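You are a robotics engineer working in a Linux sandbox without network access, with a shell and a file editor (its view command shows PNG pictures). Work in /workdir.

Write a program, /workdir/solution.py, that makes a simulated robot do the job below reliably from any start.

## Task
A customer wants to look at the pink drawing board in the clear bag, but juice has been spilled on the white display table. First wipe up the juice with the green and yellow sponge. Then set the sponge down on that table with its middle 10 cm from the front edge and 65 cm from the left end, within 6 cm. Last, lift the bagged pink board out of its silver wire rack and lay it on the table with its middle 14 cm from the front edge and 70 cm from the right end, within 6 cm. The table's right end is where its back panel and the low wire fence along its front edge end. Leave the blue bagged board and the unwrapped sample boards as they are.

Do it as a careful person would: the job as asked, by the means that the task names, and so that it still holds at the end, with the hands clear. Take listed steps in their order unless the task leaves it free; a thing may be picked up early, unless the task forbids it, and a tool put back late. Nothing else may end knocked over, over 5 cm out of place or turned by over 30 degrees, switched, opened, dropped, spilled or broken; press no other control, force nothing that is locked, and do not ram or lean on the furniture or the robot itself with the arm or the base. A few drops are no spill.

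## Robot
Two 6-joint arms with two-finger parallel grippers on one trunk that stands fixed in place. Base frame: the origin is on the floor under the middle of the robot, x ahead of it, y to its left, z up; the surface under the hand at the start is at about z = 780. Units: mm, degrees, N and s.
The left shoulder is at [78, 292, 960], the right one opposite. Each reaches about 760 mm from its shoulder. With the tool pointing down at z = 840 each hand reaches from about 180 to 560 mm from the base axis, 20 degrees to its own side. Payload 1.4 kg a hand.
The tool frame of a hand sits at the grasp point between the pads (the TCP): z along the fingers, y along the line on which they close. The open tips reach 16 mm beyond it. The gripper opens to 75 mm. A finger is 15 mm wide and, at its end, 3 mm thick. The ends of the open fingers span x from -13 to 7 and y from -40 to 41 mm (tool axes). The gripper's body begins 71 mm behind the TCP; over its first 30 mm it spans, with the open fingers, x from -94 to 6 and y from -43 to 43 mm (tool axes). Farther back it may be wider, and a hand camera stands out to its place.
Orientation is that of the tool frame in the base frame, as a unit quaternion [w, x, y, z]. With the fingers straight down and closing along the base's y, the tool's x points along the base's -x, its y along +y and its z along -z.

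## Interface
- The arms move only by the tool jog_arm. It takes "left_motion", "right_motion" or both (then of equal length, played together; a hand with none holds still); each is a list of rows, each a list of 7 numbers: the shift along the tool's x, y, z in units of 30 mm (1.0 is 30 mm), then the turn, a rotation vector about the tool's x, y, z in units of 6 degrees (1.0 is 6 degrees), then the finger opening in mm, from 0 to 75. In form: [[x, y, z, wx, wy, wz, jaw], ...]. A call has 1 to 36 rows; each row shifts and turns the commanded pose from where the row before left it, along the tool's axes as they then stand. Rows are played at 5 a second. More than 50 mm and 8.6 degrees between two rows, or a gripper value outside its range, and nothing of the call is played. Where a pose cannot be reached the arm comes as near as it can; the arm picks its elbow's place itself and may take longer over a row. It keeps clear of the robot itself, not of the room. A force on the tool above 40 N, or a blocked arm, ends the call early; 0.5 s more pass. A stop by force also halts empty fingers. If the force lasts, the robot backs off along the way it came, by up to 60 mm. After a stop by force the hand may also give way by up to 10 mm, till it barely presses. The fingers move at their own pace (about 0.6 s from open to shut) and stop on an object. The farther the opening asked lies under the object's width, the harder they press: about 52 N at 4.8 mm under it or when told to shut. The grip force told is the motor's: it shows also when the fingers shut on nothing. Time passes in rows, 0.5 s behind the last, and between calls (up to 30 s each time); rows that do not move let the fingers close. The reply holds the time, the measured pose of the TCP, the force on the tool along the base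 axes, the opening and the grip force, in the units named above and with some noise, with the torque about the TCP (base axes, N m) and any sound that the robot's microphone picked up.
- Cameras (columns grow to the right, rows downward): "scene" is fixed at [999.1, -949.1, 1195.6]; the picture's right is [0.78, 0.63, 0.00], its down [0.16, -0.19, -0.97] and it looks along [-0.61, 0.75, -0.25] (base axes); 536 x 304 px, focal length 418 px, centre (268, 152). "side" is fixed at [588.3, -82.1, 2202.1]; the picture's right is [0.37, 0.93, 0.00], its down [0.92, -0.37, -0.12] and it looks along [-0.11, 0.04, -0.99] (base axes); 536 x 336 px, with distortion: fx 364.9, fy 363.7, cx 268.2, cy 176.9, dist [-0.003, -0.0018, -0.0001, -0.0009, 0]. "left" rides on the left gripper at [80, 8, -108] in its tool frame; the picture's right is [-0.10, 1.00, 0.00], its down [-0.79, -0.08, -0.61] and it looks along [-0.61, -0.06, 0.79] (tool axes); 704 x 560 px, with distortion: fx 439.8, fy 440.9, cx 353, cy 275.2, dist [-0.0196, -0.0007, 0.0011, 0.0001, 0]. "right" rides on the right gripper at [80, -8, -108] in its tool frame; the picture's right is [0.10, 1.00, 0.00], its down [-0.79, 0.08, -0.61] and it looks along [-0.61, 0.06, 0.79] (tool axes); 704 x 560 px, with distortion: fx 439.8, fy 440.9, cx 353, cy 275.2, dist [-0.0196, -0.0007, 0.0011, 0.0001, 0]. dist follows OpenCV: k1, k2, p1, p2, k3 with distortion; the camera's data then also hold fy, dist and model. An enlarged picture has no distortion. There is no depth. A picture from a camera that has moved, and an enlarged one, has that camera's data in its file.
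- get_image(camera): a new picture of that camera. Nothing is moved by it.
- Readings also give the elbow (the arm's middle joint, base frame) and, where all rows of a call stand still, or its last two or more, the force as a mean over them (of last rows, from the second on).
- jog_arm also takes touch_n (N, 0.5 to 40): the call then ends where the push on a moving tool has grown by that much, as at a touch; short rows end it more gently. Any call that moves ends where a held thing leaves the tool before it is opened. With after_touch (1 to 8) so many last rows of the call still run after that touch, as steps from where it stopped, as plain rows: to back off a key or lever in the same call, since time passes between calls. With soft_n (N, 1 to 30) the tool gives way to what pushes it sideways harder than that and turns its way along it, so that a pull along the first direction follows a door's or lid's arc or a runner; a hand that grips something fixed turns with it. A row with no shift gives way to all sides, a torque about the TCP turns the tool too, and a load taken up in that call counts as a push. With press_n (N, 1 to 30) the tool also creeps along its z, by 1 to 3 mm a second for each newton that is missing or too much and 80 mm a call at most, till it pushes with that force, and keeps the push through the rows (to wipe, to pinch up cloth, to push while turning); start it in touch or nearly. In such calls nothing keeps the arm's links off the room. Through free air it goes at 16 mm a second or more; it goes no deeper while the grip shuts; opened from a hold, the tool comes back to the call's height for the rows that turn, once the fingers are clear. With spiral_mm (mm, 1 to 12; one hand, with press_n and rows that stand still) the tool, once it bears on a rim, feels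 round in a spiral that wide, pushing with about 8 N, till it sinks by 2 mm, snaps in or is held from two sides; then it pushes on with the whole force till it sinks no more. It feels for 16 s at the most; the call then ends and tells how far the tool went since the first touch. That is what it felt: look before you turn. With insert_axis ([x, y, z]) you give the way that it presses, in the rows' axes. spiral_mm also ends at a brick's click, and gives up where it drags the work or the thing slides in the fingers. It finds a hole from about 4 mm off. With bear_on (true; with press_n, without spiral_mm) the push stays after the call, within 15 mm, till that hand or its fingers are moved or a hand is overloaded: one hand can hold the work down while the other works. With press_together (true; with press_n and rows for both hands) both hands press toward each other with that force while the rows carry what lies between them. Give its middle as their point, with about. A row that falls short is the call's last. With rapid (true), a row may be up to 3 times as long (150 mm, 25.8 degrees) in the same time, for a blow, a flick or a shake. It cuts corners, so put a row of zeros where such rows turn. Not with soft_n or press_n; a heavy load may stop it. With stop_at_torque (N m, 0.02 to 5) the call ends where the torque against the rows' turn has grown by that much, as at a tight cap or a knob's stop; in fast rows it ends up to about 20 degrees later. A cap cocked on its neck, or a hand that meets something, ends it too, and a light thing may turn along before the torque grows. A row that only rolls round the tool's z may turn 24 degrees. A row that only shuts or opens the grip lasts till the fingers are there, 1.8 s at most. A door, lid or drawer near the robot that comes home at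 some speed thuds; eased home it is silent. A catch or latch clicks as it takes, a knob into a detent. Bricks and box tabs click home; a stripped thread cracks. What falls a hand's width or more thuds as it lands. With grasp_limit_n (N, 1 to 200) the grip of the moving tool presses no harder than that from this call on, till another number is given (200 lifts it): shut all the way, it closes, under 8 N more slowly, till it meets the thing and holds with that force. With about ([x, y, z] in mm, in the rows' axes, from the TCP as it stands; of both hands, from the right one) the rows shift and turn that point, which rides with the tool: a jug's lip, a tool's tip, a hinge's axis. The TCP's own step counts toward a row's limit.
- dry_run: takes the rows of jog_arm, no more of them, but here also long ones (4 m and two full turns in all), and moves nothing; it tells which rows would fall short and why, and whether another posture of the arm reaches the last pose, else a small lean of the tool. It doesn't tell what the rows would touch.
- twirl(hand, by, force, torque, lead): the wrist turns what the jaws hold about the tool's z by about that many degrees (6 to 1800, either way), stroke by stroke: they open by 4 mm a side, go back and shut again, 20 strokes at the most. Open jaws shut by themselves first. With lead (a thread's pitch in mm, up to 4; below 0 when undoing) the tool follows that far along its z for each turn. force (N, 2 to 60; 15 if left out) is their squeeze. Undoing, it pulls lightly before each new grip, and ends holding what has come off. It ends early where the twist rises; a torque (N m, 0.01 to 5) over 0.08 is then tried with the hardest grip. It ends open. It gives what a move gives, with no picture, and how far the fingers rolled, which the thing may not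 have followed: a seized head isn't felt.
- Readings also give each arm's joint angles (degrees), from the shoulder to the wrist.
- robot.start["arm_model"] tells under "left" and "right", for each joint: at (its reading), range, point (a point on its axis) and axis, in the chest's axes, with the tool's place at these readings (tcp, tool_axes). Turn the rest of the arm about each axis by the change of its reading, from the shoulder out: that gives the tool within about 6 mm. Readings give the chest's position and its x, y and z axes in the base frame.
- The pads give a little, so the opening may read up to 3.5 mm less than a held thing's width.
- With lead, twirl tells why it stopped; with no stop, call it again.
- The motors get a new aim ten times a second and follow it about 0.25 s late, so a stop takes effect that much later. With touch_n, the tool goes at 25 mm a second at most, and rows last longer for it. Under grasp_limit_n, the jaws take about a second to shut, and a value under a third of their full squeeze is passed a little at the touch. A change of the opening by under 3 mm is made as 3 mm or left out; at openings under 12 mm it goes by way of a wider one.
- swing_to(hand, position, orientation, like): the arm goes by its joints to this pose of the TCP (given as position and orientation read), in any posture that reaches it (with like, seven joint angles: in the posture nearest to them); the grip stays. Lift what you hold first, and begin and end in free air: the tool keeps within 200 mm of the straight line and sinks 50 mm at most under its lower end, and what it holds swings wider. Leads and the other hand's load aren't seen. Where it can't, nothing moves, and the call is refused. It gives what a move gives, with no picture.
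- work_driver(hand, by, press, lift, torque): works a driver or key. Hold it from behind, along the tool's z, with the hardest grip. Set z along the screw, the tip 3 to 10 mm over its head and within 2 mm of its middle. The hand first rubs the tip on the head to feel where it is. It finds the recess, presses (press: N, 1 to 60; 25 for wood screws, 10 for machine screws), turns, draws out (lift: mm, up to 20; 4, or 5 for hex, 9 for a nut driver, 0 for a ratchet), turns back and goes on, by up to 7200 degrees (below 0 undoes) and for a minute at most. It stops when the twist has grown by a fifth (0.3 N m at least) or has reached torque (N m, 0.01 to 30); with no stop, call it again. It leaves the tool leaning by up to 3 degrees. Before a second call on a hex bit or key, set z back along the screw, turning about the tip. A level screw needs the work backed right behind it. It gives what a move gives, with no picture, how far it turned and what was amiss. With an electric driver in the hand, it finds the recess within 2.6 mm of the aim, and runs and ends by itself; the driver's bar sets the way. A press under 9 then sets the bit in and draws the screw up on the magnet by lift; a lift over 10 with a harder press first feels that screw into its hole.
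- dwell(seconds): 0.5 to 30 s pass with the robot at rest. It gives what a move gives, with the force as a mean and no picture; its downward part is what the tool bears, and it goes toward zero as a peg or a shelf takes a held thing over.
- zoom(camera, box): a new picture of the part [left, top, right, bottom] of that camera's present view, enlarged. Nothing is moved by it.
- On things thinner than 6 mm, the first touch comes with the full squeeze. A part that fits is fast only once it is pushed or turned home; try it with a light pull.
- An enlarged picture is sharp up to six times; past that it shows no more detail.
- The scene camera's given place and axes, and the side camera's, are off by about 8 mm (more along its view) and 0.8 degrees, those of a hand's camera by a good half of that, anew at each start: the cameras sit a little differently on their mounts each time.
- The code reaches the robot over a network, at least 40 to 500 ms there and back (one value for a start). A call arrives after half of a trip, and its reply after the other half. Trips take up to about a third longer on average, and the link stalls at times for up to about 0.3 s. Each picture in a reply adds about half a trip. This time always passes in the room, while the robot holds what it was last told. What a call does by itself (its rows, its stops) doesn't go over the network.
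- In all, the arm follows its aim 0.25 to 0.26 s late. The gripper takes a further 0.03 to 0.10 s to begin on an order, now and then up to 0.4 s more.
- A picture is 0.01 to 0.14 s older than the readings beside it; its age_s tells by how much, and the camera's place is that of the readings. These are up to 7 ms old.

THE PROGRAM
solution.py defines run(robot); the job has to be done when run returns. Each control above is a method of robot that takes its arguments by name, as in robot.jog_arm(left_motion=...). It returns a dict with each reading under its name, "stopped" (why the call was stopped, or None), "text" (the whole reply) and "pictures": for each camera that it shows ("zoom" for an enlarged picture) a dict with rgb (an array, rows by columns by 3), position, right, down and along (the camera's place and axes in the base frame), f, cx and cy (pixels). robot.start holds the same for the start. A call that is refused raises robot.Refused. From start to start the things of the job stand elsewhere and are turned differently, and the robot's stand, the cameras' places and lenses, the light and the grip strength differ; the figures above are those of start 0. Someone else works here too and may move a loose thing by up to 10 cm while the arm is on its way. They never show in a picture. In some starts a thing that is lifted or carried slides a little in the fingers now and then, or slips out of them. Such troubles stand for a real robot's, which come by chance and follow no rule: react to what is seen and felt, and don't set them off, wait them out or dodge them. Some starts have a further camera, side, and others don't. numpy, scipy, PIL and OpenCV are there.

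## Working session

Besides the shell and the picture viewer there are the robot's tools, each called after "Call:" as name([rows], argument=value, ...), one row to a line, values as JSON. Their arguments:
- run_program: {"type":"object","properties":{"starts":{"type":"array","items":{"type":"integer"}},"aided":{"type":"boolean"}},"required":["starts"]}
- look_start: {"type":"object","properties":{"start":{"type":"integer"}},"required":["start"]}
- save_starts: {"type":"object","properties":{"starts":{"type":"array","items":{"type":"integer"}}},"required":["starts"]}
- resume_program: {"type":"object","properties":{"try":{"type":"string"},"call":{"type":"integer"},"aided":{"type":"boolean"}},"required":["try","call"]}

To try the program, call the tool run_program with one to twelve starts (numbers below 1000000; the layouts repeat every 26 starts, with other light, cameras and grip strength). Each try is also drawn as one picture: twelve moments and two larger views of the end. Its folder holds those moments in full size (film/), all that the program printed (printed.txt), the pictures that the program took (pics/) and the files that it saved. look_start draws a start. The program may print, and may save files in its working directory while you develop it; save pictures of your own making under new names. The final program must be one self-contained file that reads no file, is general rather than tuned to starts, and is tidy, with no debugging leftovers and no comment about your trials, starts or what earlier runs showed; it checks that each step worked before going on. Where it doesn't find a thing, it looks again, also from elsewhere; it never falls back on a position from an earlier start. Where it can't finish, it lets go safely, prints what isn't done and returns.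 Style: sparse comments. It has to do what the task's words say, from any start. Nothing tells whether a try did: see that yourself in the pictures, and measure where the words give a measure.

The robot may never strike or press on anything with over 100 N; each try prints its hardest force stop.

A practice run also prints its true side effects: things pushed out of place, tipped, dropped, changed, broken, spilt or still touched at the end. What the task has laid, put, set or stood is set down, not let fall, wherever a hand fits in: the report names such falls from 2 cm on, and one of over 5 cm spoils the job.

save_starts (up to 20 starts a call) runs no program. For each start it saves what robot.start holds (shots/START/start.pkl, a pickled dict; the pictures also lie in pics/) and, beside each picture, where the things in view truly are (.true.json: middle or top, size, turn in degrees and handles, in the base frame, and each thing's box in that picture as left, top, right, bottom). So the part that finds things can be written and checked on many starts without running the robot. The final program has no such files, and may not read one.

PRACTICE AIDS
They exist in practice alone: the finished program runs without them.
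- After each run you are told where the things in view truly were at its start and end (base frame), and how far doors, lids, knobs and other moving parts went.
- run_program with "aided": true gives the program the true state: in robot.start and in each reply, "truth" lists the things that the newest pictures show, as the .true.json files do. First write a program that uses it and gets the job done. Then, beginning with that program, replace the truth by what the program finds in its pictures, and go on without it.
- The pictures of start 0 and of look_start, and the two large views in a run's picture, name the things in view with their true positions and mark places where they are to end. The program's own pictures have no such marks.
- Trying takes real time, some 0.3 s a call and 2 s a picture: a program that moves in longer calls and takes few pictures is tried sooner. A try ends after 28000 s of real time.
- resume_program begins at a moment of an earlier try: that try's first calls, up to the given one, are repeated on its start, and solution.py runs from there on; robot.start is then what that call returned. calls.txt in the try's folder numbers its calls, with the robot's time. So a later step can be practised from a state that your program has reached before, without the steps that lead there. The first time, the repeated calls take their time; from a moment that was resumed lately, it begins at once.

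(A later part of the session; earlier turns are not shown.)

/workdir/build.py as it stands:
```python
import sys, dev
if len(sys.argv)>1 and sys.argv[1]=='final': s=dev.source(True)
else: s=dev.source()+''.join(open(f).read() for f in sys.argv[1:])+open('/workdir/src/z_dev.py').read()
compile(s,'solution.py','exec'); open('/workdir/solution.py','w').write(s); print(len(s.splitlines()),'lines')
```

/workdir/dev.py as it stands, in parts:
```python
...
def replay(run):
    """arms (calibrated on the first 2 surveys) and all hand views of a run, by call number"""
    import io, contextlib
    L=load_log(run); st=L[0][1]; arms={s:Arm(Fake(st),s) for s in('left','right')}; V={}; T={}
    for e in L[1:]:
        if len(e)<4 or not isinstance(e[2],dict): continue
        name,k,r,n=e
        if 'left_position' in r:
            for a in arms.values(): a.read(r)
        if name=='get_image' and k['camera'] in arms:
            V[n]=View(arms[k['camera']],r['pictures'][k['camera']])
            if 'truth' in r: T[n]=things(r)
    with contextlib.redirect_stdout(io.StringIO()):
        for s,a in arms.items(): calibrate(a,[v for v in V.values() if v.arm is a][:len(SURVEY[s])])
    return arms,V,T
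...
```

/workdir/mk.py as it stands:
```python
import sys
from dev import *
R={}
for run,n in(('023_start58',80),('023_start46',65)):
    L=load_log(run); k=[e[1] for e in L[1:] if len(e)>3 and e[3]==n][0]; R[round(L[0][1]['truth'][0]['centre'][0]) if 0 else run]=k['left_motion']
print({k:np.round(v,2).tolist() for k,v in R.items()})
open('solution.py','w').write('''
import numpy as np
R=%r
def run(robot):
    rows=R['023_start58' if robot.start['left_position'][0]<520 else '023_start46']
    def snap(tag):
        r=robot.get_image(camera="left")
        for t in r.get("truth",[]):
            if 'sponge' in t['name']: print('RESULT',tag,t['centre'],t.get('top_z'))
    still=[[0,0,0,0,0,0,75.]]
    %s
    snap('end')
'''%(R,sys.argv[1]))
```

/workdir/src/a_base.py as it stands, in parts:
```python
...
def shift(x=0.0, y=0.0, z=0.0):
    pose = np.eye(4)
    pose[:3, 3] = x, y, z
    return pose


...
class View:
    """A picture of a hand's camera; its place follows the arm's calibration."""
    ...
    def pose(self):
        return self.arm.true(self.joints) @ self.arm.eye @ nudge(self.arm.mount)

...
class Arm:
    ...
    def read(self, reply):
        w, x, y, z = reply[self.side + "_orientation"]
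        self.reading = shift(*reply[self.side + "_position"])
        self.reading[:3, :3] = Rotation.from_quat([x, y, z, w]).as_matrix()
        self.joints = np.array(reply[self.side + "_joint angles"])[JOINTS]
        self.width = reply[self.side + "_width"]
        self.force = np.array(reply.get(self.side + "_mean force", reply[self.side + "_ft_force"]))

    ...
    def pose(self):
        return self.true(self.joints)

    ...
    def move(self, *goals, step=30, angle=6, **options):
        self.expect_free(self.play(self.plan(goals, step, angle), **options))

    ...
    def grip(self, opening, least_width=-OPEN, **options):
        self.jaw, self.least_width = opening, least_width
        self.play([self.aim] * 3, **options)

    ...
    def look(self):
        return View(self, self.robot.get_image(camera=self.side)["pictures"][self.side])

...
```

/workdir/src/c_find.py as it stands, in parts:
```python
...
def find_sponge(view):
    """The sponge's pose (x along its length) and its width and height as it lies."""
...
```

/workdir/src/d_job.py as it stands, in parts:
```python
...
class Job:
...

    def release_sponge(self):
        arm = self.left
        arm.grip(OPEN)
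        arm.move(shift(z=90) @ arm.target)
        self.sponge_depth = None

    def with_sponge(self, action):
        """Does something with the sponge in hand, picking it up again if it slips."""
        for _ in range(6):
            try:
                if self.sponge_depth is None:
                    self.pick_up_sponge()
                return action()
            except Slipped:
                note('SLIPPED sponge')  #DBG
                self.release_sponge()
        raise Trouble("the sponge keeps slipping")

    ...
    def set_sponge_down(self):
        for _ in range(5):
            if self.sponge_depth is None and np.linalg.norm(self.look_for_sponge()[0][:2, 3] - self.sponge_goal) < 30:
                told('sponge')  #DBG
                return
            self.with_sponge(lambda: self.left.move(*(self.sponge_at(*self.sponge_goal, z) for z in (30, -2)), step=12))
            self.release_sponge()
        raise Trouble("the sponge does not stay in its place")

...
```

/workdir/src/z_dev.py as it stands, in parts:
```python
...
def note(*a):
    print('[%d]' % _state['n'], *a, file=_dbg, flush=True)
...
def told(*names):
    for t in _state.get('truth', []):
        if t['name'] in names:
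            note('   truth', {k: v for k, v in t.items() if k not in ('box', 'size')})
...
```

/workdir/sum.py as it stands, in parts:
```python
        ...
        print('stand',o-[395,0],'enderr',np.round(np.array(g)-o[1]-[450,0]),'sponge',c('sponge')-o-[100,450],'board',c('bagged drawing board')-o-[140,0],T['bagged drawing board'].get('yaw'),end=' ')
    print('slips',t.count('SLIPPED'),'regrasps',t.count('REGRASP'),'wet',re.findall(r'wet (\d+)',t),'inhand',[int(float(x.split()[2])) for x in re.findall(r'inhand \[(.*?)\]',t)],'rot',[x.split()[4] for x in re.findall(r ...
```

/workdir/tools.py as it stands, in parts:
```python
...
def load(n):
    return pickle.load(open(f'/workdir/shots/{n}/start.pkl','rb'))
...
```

```bash
cd /workdir && ls runs/028_start58/pics runs/036_start58/pics; python - <<'E'
from dev import *
import json,glob
from PIL import Image
for base,runs in(('023_start58',['028_start58','034_start58','038_start58','030_start58','036_start58','037_start58']),('023_start46',['029_start46','031_start46','033_start46','035_start46'])):
    arms,V,T=replay(base); a=arms['left']
    for run in runs:
        for f in sorted(glob.glob('runs/%s/pics/*left.png'%run)):
            j=json.load(open(f[:-4]+'.json')); 
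            p=dict(j.get('camera',j) if isinstance(j.get('camera'),dict) else j); p['rgb']=np.array(Image.open(f).convert('RGB'))
            if 'position' not in p: print(j); raise SystemExit
            a.joints=np.array([10,45,65,70,90,0.]); v=View(a,p)
            print(run,f[-14:],'cam z',round(v.pose[2,3]),end=' '); find_sponge(v)
E
```

```text
runs/028_start58/pics:
104_left.json
104_left.png

runs/036_start58/pics:
104_left.json
104_left.png
028_start58 s/104_left.png cam z 159 sponge []
034_start58 s/104_left.png cam z 159 sponge []
038_start58 s/104_left.png cam z 159 sponge [(np.float64(3.2), array([130.5, 493.7,  16. ]), 72, 60.0), (np.float64(3.6), array([116.5, 496.3,  30. ]), 72, 32.0), (np.float64(3.6), array([116.5, 496.3,  30. ]), 72, 32.0)]
030_start58 s/104_left.png cam z 95 sponge [(np.float64(1.9), array([101.6, 501.7,  16. ]), 172, 60.0)]
030_start58 s/106_left.png cam z 121 sponge [(np.float64(1.5), array([101.9, 501.7,  16. ]), 172, 60.0)]
030_start58 s/108_left.png cam z 144 sponge [(np.float64(1.4), array([101.8, 502.1,  16. ]), 173, 60.0)]
036_start58 s/104_left.png cam z 150 sponge [(np.float64(1.5), array([101.4, 501.2,  16. ]), 173, 60.0)]
037_start58 s/104_left.png cam z 161 sponge []
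029_start46 s/087_left.png cam z 159 sponge [(np.float64(3.1), array([134.4, 497. ,  16. ]), 70, 60.0), (np.float64(3.1), array([134.4, 497. ,  16. ]), 70, 60.0)]
031_start46 s/087_left.png cam z 94 sponge [(np.float64(1.8), array([100.6, 502.2,  16. ]), 170, 60.0)]
031_start46 s/089_left.png cam z 121 sponge [(np.float64(1.6), array([100.7, 502.4,  16. ]), 170, 60.0)]
031_start46 s/092_left.png cam z 145 sponge [(np.float64(1.3), array([100.8, 502.3,  16. ]), 170, 60.0)]
033_start46 s/087_left.png cam z 93 sponge [(np.float64(1.9), array([101. , 502.3,  16. ]), 170, 60.0)]
033_start46 s/089_left.png cam z 124 sponge [(np.float64(1.5), array([ 98.6, 502.9,  16. ]), 170, 60.0)]
033_start46 s/092_left.png cam z 151 sponge []
035_start46 s/087_left.png cam z 159 sponge []
```

```bash
cd /workdir && python - <<'E'
s=open('src/d_job.py').read()
old=s[s.index("    def release_sponge(self):"):s.index("    def with_sponge(")]
new='''    def release_sponge(self):
        """Draws the open fingers off slowly and sees that the sponge has not snagged on one."""
        arm = self.left
        arm.grip(OPEN)
        self.sponge_depth, down = None, arm.target
        for _ in range(3):
            arm.move(down, down @ shift(z=-70), step=6)
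            sponge = find_sponge(arm.look())
            told('sponge')  #DBG
            if sponge is not None and np.linalg.norm(sponge[0][:2, 3] - down[:2, 3]) < 25:
                break
            note('SNAG?')  #DBG
        arm.move(shift(z=40) @ arm.target)

'''
s=s.replace(old,new)
s=s.replace("for z in (30, -2)), step=12))","for z in (30, -8)), step=12))")
open('src/d_job.py','w').write(s)
E
sed -i "s/'regrasps',t.count('REGRASP')/'regrasps',t.count('REGRASP'),'snags',t.count('SNAG')/" sum.py
python mk.py "robot.jog_arm(left_motion=still*3); robot.jog_arm(left_motion=rows[:3]); snap('up'); robot.jog_arm(left_motion=[[-r/4 for r in rows[0][:6]]+[75.]]*12); snap('down'); robot.jog_arm(left_motion=[[0,0,-0.2,0,0,0,75.]]*12)" >/dev/null
```

```text
(no output)
```

Call:
resume_program(try="023_start58", call=78, aided=true)

```text
start 58: the program ran to its end; ended at 159 s after 7 calls; force stops 0; side effects: none; picture: runs/039_start58/film.png
truly, at the start (base frame, mm): sponge middle [435.0, 393.0, 796.0]; display table front top [535.0, 450.0, 780.0], turned -90.0 degrees; bagged drawing board middle [417.0, -377.0, 908.0], turned -92.0 degrees; three-hoop board rack middle [583.0, -416.0, 864.0], turned -90.0 degrees; small gift box lid middle [770.0, 25.0, 848.0], turned -86.0 degrees; small gift box middle [770.0, 25.0, 819.0], turned -86.0 degrees; carded letter set middle [406.0, -58.0, 524.0], turned -90.0 degrees; carded letter set middle [393.0, -54.0, 524.0], turned -90.0 degrees; carded letter set middle [381.0, -50.0, 524.0], turned -90.0 degrees; carded letter set middle [368.0, -58.0, 524.0], turned -90.0 degrees; carded letter set middle [356.0, -54.0, 524.0], turned -90.0 degrees; carded letter set middle [343.0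, -50.0, 524.0], turned -90.0 degrees; header card middle [415.0, -628.0, 930.0], turned to 16.1 degrees (shut 0.0, open 90.0)
truly, at the end (base frame, mm): sponge middle [505.0, 501.0, 796.0]; display table front top [535.0, 450.0, 780.0], turned -90.0 degrees; bagged drawing board middle [417.0, -377.0, 908.0], turned -92.0 degrees; eraser slider middle [689.0, 495.0, 810.0], slid to 0.0 (shut 0.0, open 250.0); round magnet stamp middle [757.0, 553.0, 807.0], turned 90.0 degrees; square magnet stamp middle [805.0, 557.0, 807.0], turned 90.0 degrees; doodle pad slider middle [688.0, 798.0, 796.0], slid to 0.0 (shut 0.0, open 126.0); sample drawing board middle [820.0, 370.0, 795.0], turned -90.0 degrees; sample doodle pad middle [772.0, 736.0, 788.0], turned -90.0 degrees; triangle magnet stamp middle [853.0, 553.0, 807.0], turned 90.0 degrees; leaf picture middle [343.0, 270.0, 534.0], turned -90.0 degrees; header card middle [415.0, -628.0, 930.0], turned to 16.1 degrees (shut 0.0, open 90.0); eighth counting bead middle [845.0, 718.0, 791.0], slid to 0.0 (shut 0.0, open 49.0)
truly, parts that move: header card turns from 0 (shut) to 90 (open) degrees: 16.1 at the start, 16.1 to 16.1 on the way, 16.1 at the end; eraser slider slides from 0 (shut) to 250 (open) mm: 0 at the start, 0 to 0 on the way, 0 at the end; doodle pad slider slides from 0 (shut) to 126 (open) mm: 0 at the start, 0 to 0 on the way, 0 at the end; eighth counting bead slides from 0 (shut) to 49 (open) mm: 0 at the start, 0 to 0 on the way, 0 at the end; seventh counting bead slides from 0 (shut) to 49 (open) mm: 0 at the start, 0 to 0 on the way, 0 at the end; sixth counting bead slides from 0 (shut) to 49 (open) mm: 0 at the start, 0 to 0 on the way, 0 at the end; fifth counting bead slides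 from 0 (shut) to 49 (open) mm: 0 at the start, 0 to 0 on the way, 0 at the end
RESULT up [498.0, 504.0, 824.0] 849.0
RESULT down [506.0, 504.0, 796.0] 812.0
RESULT end [505.0, 501.0, 796.0] 812.0
```

```bash
cd /workdir && python build.py
```

```text
1025 lines
```

Call:
run_program(starts=[58,46,1003,2010,3021,4036,5047,6058,7069,8080,9091,10102], aided=true)

```text
start 58: the program ran to its end; ended at 250 s after 141 calls; force stops 0; side effects: none; picture: runs/040_start58/film.png
truly, at the start (base frame, mm): sponge middle [435.0, 393.0, 796.0]; display table front top [535.0, 450.0, 780.0], turned -90.0 degrees; bagged drawing board middle [417.0, -377.0, 908.0], turned -92.0 degrees; three-hoop board rack middle [583.0, -416.0, 864.0], turned -90.0 degrees; small gift box lid middle [770.0, 25.0, 848.0], turned -86.0 degrees; small gift box middle [770.0, 25.0, 819.0], turned -86.0 degrees; carded letter set middle [406.0, -58.0, 524.0], turned -90.0 degrees; carded letter set middle [393.0, -54.0, 524.0], turned -90.0 degrees; carded letter set middle [381.0, -50.0, 524.0], turned -90.0 degrees; carded letter set middle [368.0, -58.0, 524.0], turned -90.0 degrees; carded letter set middle [356.0, -54.0, 524.0], turned -90.0 degrees; carded letter set middle [343.0, -50.0, 524.0], turned -90.0 degrees; header card middle [415.0, -628.0, 930.0], turned to 16.1 degrees (shut 0.0, open 90.0)
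truly, at the end (base frame, mm): sponge middle [499.0, 502.0, 796.0]; display table front top [535.0, 450.0, 780.0], turned -90.0 degrees; bagged drawing board middle [528.0, 76.0, 798.0], turned 91.0 degrees; header card middle [516.0, 329.0, 794.0], turned to 0.8 degrees (shut 0.0, open 90.0)
truly, parts that move: header card turns from 0 (shut) to 90 (open) degrees: 16.1 at the start, -62.3 to 38.9 on the way, 0.8 at the end; eraser slider slides from 0 (shut) to 250 (open) mm: 0 at the start, 0 to 0 on the way, 0 at the end; doodle pad slider slides from 0 (shut) to 126 (open) mm: 0 at the start, 0 to 0 on the way, 0 at the end; eighth counting bead slides from 0 (shut) to 49 (open) mm: 0 at the start, 0 to 0 on the way, 0 at the end

start 46: the program ran to its end; ended at 232 s after 127 calls; force stops 0; side effects: none; picture: runs/040_start46/film.png
truly, at the start (base frame, mm): sponge middle [486.0, 455.0, 796.0]; display table front top [585.0, 450.0, 780.0], turned -90.0 degrees; bagged drawing board middle [468.0, -372.0, 908.0], turned -90.0 degrees; header card middle [471.0, -624.0, 922.0], turned to 14.2 degrees (shut 0.0, open 90.0); tall gift box lid middle [365.0, -765.0, 962.0], turned -72.0 degrees; tall gift box middle [365.0, -765.0, 931.0], turned -72.0 degrees; large shallow gift box lid middle [339.0, -768.0, 863.0], turned -87.0 degrees; large shallow gift box middle [339.0, -768.0, 852.0], turned -87.0 degrees; large deep gift box lid middle [336.0, -761.0, 801.0], turned -90.0 degrees; large deep gift box middle [336.0, -761.0, 783.0], turned -90.0 degrees; three-hoop board rack middle [633.0, -416.0, 864.0], turned -90.0 degrees
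truly, at the end (base frame, mm): sponge middle [548.0, 500.0, 796.0]; display table front top [585.0, 450.0, 780.0], turned -90.0 degrees; bagged drawing board middle [580.0, 76.0, 798.0], turned 92.0 degrees; header card middle [562.0, 329.0, 794.0], turned to 0.8 degrees (shut 0.0, open 90.0)
truly, parts that move: header card turns from 0 (shut) to 90 (open) degrees: 14.2 at the start, -74.3 to 39.2 on the way, 0.8 at the end; eraser slider slides from 0 (shut) to 250 (open) mm: 0 at the start, 0 to 0 on the way, 0 at the end; doodle pad slider slides from 0 (shut) to 126 (open) mm: 0 at the start, 0 to 0 on the way, 0 at the end; eighth counting bead slides from 0 (shut) to 49 (open) mm: 0 at the start, 0 to 0 on the way, 0 at the end

start 1003: the program ran to its end; ended at 214 s after 126 calls; force stops 0; side effects: none; picture: runs/040_start1003/film.png
truly, at the start (base frame, mm): sponge middle [437.0, 287.0, 796.0]; display table front top [535.0, 400.0, 780.0], turned -90.0 degrees; bagged drawing board middle [418.0, -422.0, 908.0], turned -90.0 degrees
truly, at the end (base frame, mm): sponge middle [503.0, 452.0, 796.0]; display table front top [535.0, 400.0, 780.0], turned -90.0 degrees; bagged drawing board middle [529.0, 33.0, 798.0], turned 90.0 degrees; header card middle [519.0, 286.0, 794.0], turned to 0.8 degrees (shut 0.0, open 90.0)
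truly, parts that move: header card turns from 0 (shut) to 90 (open) degrees: 14.2 at the start, -78.8 to 39.4 on the way, 0.8 at the end; eraser slider slides from 0 (shut) to 250 (open) mm: 0 at the start, 0 to 0 on the way, 0 at the end; doodle pad slider slides from 0 (shut) to 126 (open) mm: 0 at the start, 0 to 0 on the way, 0 at the end; eighth counting bead slides from 0 (shut) to 49 (open) mm: 0 at the start, 0 to 0 on the way, 0 at the end

start 2010: the program ran to its end; ended at 253 s after 157 calls; force stops 0; side effects: none; picture: runs/040_start2010/film.png
truly, at the start (base frame, mm): sponge middle [442.0, 285.0, 796.0]; display table front top [535.0, 400.0, 780.0], turned -90.0 degrees; bagged drawing board middle [418.0, -422.0, 908.0], turned -90.0 degrees
truly, at the end (base frame, mm): sponge middle [501.0, 450.0, 796.0]; display table front top [535.0, 400.0, 780.0], turned -90.0 degrees; bagged drawing board middle [526.0, 32.0, 798.0], turned 90.0 degrees; header card middle [518.0, 285.0, 794.0], turned to 0.8 degrees (shut 0.0, open 90.0)
truly, parts that move: header card turns from 0 (shut) to 90 (open) degrees: 14.2 at the start, -79.7 to 40.3 on the way, 0.8 at the end; eraser slider slides from 0 (shut) to 250 (open) mm: 0 at the start, 0 to 0 on the way, 0 at the end; doodle pad slider slides from 0 (shut) to 126 (open) mm: 0 at the start, 0 to 0 on the way, 0 at the end

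start 3021: the program ran to its end; ended at 214 s after 144 calls; force stops 0; side effects: none; picture: runs/040_start3021/film.png
truly, at the start (base frame, mm): sponge middle [484.0, 380.0, 796.0]; display table front top [535.0, 400.0, 780.0], turned -90.0 degrees; bagged drawing board middle [418.0, -422.0, 908.0], turned -90.0 degrees
truly, at the end (base frame, mm): sponge middle [505.0, 445.0, 796.0]; display table front top [535.0, 400.0, 780.0], turned -90.0 degrees; bagged drawing board middle [528.0, 20.0, 798.0], turned 90.0 degrees; header card middle [520.0, 273.0, 794.0], turned to 0.8 degrees (shut 0.0, open 90.0)
truly, parts that move: header card turns from 0 (shut) to 90 (open) degrees: 14.2 at the start, -74.9 to 39.2 on the way, 0.8 at the end; eraser slider slides from 0 (shut) to 250 (open) mm: 0 at the start, 0 to 0 on the way, 0 at the end; doodle pad slider slides from 0 (shut) to 126 (open) mm: 0 at the start, 0 to 0 on the way, 0 at the end; eighth counting bead slides from 0 (shut) to 49 (open) mm: 0 at the start, 0 to 0 on the way, 0 at the end

start 4036: the program ran to its end; ended at 264 s after 141 calls; force stops 0; side effects: none; picture: runs/040_start4036/film.png
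truly, at the start (base frame, mm): sponge middle [435.0, 393.0, 796.0]; display table front top [535.0, 450.0, 780.0], turned -90.0 degrees; bagged drawing board middle [417.0, -377.0, 908.0], turned -91.0 degrees; three-hoop board rack middle [583.0, -416.0, 864.0], turned -90.0 degrees; small gift box lid middle [770.0, 25.0, 848.0], turned -86.0 degrees; small gift box middle [770.0, 25.0, 819.0], turned -86.0 degrees; carded letter set middle [406.0, -58.0, 524.0], turned -90.0 degrees; carded letter set middle [393.0, -54.0, 524.0], turned -90.0 degrees; carded letter set middle [381.0, -50.0, 524.0], turned -90.0 degrees; carded letter set middle [368.0, -58.0, 524.0], turned -90.0 degrees; carded letter set middle [356.0, -54.0, 524.0], turned -90.0 degrees; carded letter set middle [343.0, -50.0, 524.0], turned -90.0 degrees; header card middle [416.0, -628.0, 929.0], turned to 16.2 degrees (shut 0.0, open 90.0)
truly, at the end (base frame, mm): sponge middle [500.0, 500.0, 796.0]; display table front top [535.0, 450.0, 780.0], turned -90.0 degrees; bagged drawing board middle [527.0, 78.0, 798.0], turned 92.0 degrees; header card middle [511.0, 331.0, 794.0], turned to 0.8 degrees (shut 0.0, open 90.0)
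truly, parts that move: header card turns from 0 (shut) to 90 (open) degrees: 16.2 at the start, -66.7 to 39.4 on the way, 0.8 at the end; eraser slider slides from 0 (shut) to 250 (open) mm: 0 at the start, 0 to 0 on the way, 0 at the end; doodle pad slider slides from 0 (shut) to 126 (open) mm: 0 at the start, 0 to 0 on the way, 0 at the end

start 5047: the program ran to its end; ended at 233 s after 129 calls; force stops 0; side effects: none; picture: runs/040_start5047/film.png
truly, at the start (base frame, mm): sponge middle [435.0, 353.0, 796.0]; display table front top [535.0, 450.0, 780.0], turned -90.0 degrees; bagged drawing board middle [418.0, -372.0, 908.0], turned -90.0 degrees; three-hoop board rack middle [583.0, -416.0, 864.0], turned -90.0 degrees; small gift box lid middle [770.0, 25.0, 848.0], turned -86.0 degrees; small gift box middle [770.0, 25.0, 819.0], turned -86.0 degrees; carded letter set middle [406.0, -58.0, 524.0], turned -90.0 degrees; carded letter set middle [393.0, -54.0, 524.0], turned -90.0 degrees; carded letter set middle [381.0, -50.0, 524.0], turned -90.0 degrees; carded letter set middle [368.0, -58.0, 524.0], turned -90.0 degrees; carded letter set middle [356.0, -54.0, 524.0], turned -90.0 degrees; carded letter set middle [343.0, -50.0, 524.0], turned -90.0 degrees; header card middle [421.0, -624.0, 922.0], turned to 14.2 degrees (shut 0.0, open 90.0)
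truly, at the end (base frame, mm): sponge middle [504.0, 495.0, 796.0]; display table front top [535.0, 450.0, 780.0], turned -90.0 degrees; bagged drawing board middle [528.0, 70.0, 798.0], turned 91.0 degrees; header card middle [515.0, 323.0, 794.0], turned to 0.8 degrees (shut 0.0, open 90.0)
truly, parts that move: header card turns from 0 (shut) to 90 (open) degrees: 14.2 at the start, -74.3 to 39.8 on the way, 0.8 at the end; eraser slider slides from 0 (shut) to 250 (open) mm: 0 at the start, 0 to 0 on the way, 0 at the end; doodle pad slider slides from 0 (shut) to 126 (open) mm: 0 at the start, 0 to 0 on the way, 0 at the end; eighth counting bead slides from 0 (shut) to 49 (open) mm: 0 at the start, 0 to 0 on the way, 0 at the end

start 6058: the program ran to its end; ended at 209 s after 142 calls; force stops 0; side effects: none; picture: runs/040_start6058/film.png
truly, at the start (base frame, mm): sponge middle [493.0, 415.0, 796.0]; display table front top [535.0, 400.0, 780.0], turned -90.0 degrees; bagged drawing board middle [418.0, -422.0, 908.0], turned -90.0 degrees
truly, at the end (base frame, mm): sponge middle [500.0, 454.0, 796.0]; display table front top [535.0, 400.0, 780.0], turned -90.0 degrees; bagged drawing board middle [528.0, 24.0, 798.0], turned 89.0 degrees; header card middle [521.0, 277.0, 794.0], turned to 0.8 degrees (shut 0.0, open 90.0)
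truly, parts that move: header card turns from 0 (shut) to 90 (open) degrees: 14.2 at the start, -69.9 to 38.2 on the way, 0.8 at the end; eraser slider slides from 0 (shut) to 250 (open) mm: 0 at the start, 0 to 0 on the way, 0 at the end; doodle pad slider slides from 0 (shut) to 126 (open) mm: 0 at the start, 0 to 0 on the way, 0 at the end; eighth counting bead slides from 0 (shut) to 49 (open) mm: 0 at the start, 0 to 0 on the way, 0 at the end

start 7069: the program ran to its end; ended at 275 s after 143 calls; force stops 0; side effects: none; picture: runs/040_start7069/film.png
truly, at the start (base frame, mm): sponge middle [464.0, 349.0, 796.0]; display table front top [535.0, 450.0, 780.0], turned -90.0 degrees; bagged drawing board middle [418.0, -372.0, 908.0], turned -90.0 degrees; three-hoop board rack middle [583.0, -416.0, 864.0], turned -90.0 degrees; small gift box lid middle [770.0, 25.0, 848.0], turned -86.0 degrees; small gift box middle [770.0, 25.0, 819.0], turned -86.0 degrees; carded letter set middle [406.0, -58.0, 524.0], turned -90.0 degrees; carded letter set middle [393.0, -54.0, 524.0], turned -90.0 degrees; carded letter set middle [381.0, -50.0, 524.0], turned -90.0 degrees; carded letter set middle [368.0, -58.0, 524.0], turned -90.0 degrees; carded letter set middle [356.0, -54.0, 524.0], turned -90.0 degrees; header card middle [421.0, -624.0, 922.0], turned to 14.2 degrees (shut 0.0, open 90.0); carded letter set middle [343.0, -50.0, 524.0], turned -90.0 degrees
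truly, at the end (base frame, mm): sponge middle [503.0, 504.0, 796.0]; display table front top [535.0, 450.0, 780.0], turned -90.0 degrees; bagged drawing board middle [527.0, 70.0, 798.0], turned 90.0 degrees; header card middle [520.0, 323.0, 794.0], turned to 0.8 degrees (shut 0.0, open 90.0)
truly, parts that move: header card turns from 0 (shut) to 90 (open) degrees: 14.2 at the start, -71.1 to 39.1 on the way, 0.8 at the end; eraser slider slides from 0 (shut) to 250 (open) mm: 0 at the start, 0 to 0 on the way, 0 at the end; doodle pad slider slides from 0 (shut) to 126 (open) mm: 0 at the start, 0 to 0 on the way, 0 at the end

start 8080: the program ran to its end; ended at 238 s after 141 calls; force stops 0; side effects: none; picture: runs/040_start8080/film.png
truly, at the start (base frame, mm): sponge middle [486.0, 455.0, 796.0]; display table front top [585.0, 450.0, 780.0], turned -90.0 degrees; bagged drawing board middle [468.0, -372.0, 908.0], turned -90.0 degrees; header card middle [471.0, -624.0, 922.0], turned to 14.2 degrees (shut 0.0, open 90.0); tall gift box lid middle [365.0, -765.0, 962.0], turned -72.0 degrees; tall gift box middle [365.0, -765.0, 931.0], turned -72.0 degrees; large shallow gift box lid middle [339.0, -768.0, 863.0], turned -87.0 degrees; large shallow gift box middle [339.0, -768.0, 852.0], turned -87.0 degrees; large deep gift box lid middle [336.0, -761.0, 801.0], turned -90.0 degrees; large deep gift box middle [336.0, -761.0, 783.0], turned -90.0 degrees; three-hoop board rack middle [633.0, -416.0, 864.0], turned -90.0 degrees
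truly, at the end (base frame, mm): sponge middle [554.0, 498.0, 796.0]; display table front top [585.0, 450.0, 780.0], turned -90.0 degrees; bagged drawing board middle [578.0, 72.0, 798.0], turned 92.0 degrees; header card middle [561.0, 324.0, 794.0], turned to 0.8 degrees (shut 0.0, open 90.0)
truly, parts that move: header card turns from 0 (shut) to 90 (open) degrees: 14.2 at the start, -72.6 to 39.1 on the way, 0.8 at the end; eraser slider slides from 0 (shut) to 250 (open) mm: 0 at the start, 0 to 0 on the way, 0 at the end; doodle pad slider slides from 0 (shut) to 126 (open) mm: 0 at the start, 0 to 0 on the way, 0 at the end

start 9091: the simulator could not run this start; take another

start 10102: the program ran to its end; ended at 213 s after 144 calls; force stops 0; side effects: none; picture: runs/040_start10102/film.png
truly, at the start (base frame, mm): sponge middle [506.0, 294.0, 796.0]; display table front top [585.0, 350.0, 780.0], turned -90.0 degrees; bagged drawing board middle [468.0, -472.0, 908.0], turned -90.0 degrees
truly, at the end (base frame, mm): sponge middle [552.0, 398.0, 796.0]; display table front top [585.0, 350.0, 780.0], turned -90.0 degrees; bagged drawing board middle [578.0, -23.0, 798.0], turned 91.0 degrees; header card middle [564.0, 230.0, 794.0], turned to 0.8 degrees (shut 0.0, open 90.0)
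truly, parts that move: header card turns from 0 (shut) to 90 (open) degrees: 14.2 at the start, -65.7 to 39.8 on the way, 0.8 at the end; eraser slider slides from 0 (shut) to 250 (open) mm: 0 at the start, 0 to 0 on the way, 0 at the end; doodle pad slider slides from 0 (shut) to 126 (open) mm: 0 at the start, 0 to 0 on the way, 0 at the end
```

```bash
cd /workdir && rm -rf runs/040_start9091 && python sum.py 040 | cut -c1-300; grep -h " ends " runs/040*/dbg.txt runs/023*/dbg.txt | grep right | cut -c1-80; cat /tmp/m1.py
```

```text
46 cost ['16.1', '15.6'] stand [50. 50.] enderr [ 2. 12.] sponge [3. 0.] board [-5. 26.] 92.0 slips 0 regrasps 0 snags 0 wet ['0'] inhand [104, 106, 105, 106, 105, 111, 110] rot ['-0.2'] [] leant [] drag [534, 531, 528] stops 0
58 cost ['15.5', '37.5', '66.3'] stand [ 0. 50.] enderr [ 1. 13.] sponge [4. 2.] board [-7. 26.] 91.0 slips 0 regrasps 0 snags 0 wet ['0'] inhand [114, 114, 114, 116, 113, 121, 119] rot ['-5.'] [] leant [] drag [486, 484, 481] stops 0
1003 cost ['58.7', '57.8'] stand [0. 0.] enderr [ 3. 11.] sponge [8. 2.] board [-6. 33.] 90.0 slips 0 regrasps 0 snags 0 wet ['0'] inhand [93, 93, 92, 88, 87, 85, 89] rot ['1.5'] [] leant [] drag [493, 491, 487] stops 0
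2010 cost ['49.1', '35.6', '105.0'] stand [0. 0.] enderr [ 3. 18.] sponge [6. 0.] board [-9. 32.] 90.0 slips 0 regrasps 1 snags 0 wet ['0'] inhand [86, 109, 108, 107, 86, 86, 86, 85, 80, 83, 85, 85] rot ['0.7'] [] leant [] drag [484, 482, 479] stops 0
3021 cost ['14.1', '25.4'] stand [0. 0.] enderr [-1.  6.] sponge [10. -5.] board [-7. 20.] 90.0 slips 0 regrasps 1 snags 0 wet ['0'] inhand [107, 109, 136, 136, 133, 105, 104, 109, 109, 113, 109, 114, 113] rot ['-0.6'] [] leant [] drag [490, 489, 486] stops 0
4036 cost ['14.2', '30.0', '55.3'] stand [ 0. 50.] enderr [ 0. 15.] sponge [5. 0.] board [-8. 28.] 92.0 slips 0 regrasps 0 snags 0 wet ['0'] inhand [112, 113, 113, 115, 113, 119, 118] rot ['-3.2'] [] leant [] drag [485, 482, 479] stops 0
5047 cost ['22.6', '20.2'] stand [ 0. 50.] enderr [-3.  2.] sponge [ 9. -5.] board [-7. 20.] 91.0 slips 0 regrasps 0 snags 0 wet ['0'] inhand [102, 103, 102, 100, 98, 105, 105] rot ['2.4'] [] leant [] drag [493, 491, 487] stops 0
6058 cost ['15.4', '25.9'] stand [0. 0.] enderr [6. 9.] sponge [5. 4.] board [-7. 24.] 89.0 slips 0 regrasps 1 snags 0 wet ['0'] inhand [99, 100, 119, 125, 120, 101, 101, 101, 101, 100, 106, 110, 109] rot ['-5.5'] [] leant [] drag [492, 490, 488] stops 0
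7069 cost ['15.0', '42.0', '68.3'] stand [ 0. 50.] enderr [10.  8.] sponge [8. 4.] board [-8. 20.] 90.0 slips 0 regrasps 0 snags 0 wet ['0'] inhand [102, 102, 102, 105, 105, 116, 115] rot ['-3.1'] [] leant [] drag [489, 485, 481] stops 0
8080 cost ['17.7', '20.4', '35.0'] stand [50. 50.] enderr [2. 9.] sponge [ 9. -2.] board [-7. 22.] 92.0 slips 0 regrasps 0 snags 0 wet ['0'] inhand [103, 104, 104, 106, 104, 110, 108] rot ['-0.2'] [] leant [] drag [535, 532, 525] stops 0
10102 cost ['17.0', '35.3'] stand [ 50. -50.] enderr [-4. 13.] sponge [ 7. -2.] board [-7. 27.] 91.0 slips 0 regrasps 1 snags 0 wet ['0'] inhand [118, 140, 140, 137, 118, 118, 119, 119, 128, 123, 128, 127] rot ['-0.4'] [] leant [] drag [545, 544, 543] stops 0
[22] right ends [-690.7 -686.7]
[22] right ends [-739.8 -733.4]
[22] right ends [-684.2 -679.5]
[22] right ends [-694.5 -694. ]
[23] right ends [-637.  -633.7]
[22] right ends [-640.4 -636.4]
[23] right ends [-649.  -647.7]
[23] right ends [-637.8 -636.1]
[22] right ends [-692.3 -690.2]
[23] right ends [-643.7 -640.5]
[22] right ends [-641.2 -640. ]
[22] right ends [-694.4 -694.2]
[23] right ends [-651.6 -644.7]
[22] right ends [-692.5 -689.3]
[22] right ends [-698.4 -695.8]
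[22] right ends [-745.6 -742.8]
[22] right ends [-695.2 -690.4]
[22] right ends [-689.3 -684.1]
[23] right ends [-649.9 -647.5]
[22] right ends [-739.  -732.9]
[22] right ends [-695.3 -694.2]
[22] right ends [-642.6 -640.1]
[23] right ends [-638.2 -636.1]
import sys; sys.path.insert(0,'/workdir')
from dev import *
for d in sorted(glob.glob('/workdir/runs/%s*'%sys.argv[1])):
    L=load_log(d); last={}; out=[]; gs=gb=False
    for e in L:
        r=e[1] if e[0]=='start' else e[2]
        if e[0]=='jog_arm' and 'grasp_limit_n' in e[1]:
            if 'left_motion' in e[1]: gs=True
            else: gb=True
        for x in [x for x in r.get('truth',[]) if 'carded' not in x['name'] and 'leaf' not in x['name'] and 'mid-slot' not in x['name']]:
            c=np.array(x.get('centre',x.get('top'))); n=x['name']
            if n in last and np.linalg.norm(c-last[n])>6 and not(n=='sponge' and gs) and not(gb and n in('bagged drawing board','header card')): out.append((e[-1] if e[0]!='start' else 0,n,c-last[n]))
            last[n]=c
    if out: print(d[-11:],out)
```

```bash
cd /workdir && cat build.py && python build.py final && wc solution.py && python -m py_compile solution.py && grep -n "note(\|told(\|inhand(\|truth\|DBG" solution.py
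```

```text
import sys, dev
if len(sys.argv)>1 and sys.argv[1]=='final': s=dev.source(True)
else: s=dev.source()+''.join(open(f).read() for f in sys.argv[1:])+open('/workdir/src/z_dev.py').read()
compile(s,'solution.py','exec'); open('/workdir/solution.py','w').write(s); print(len(s.splitlines()),'lines')
948 lines
  948  5041 43077 solution.py
```

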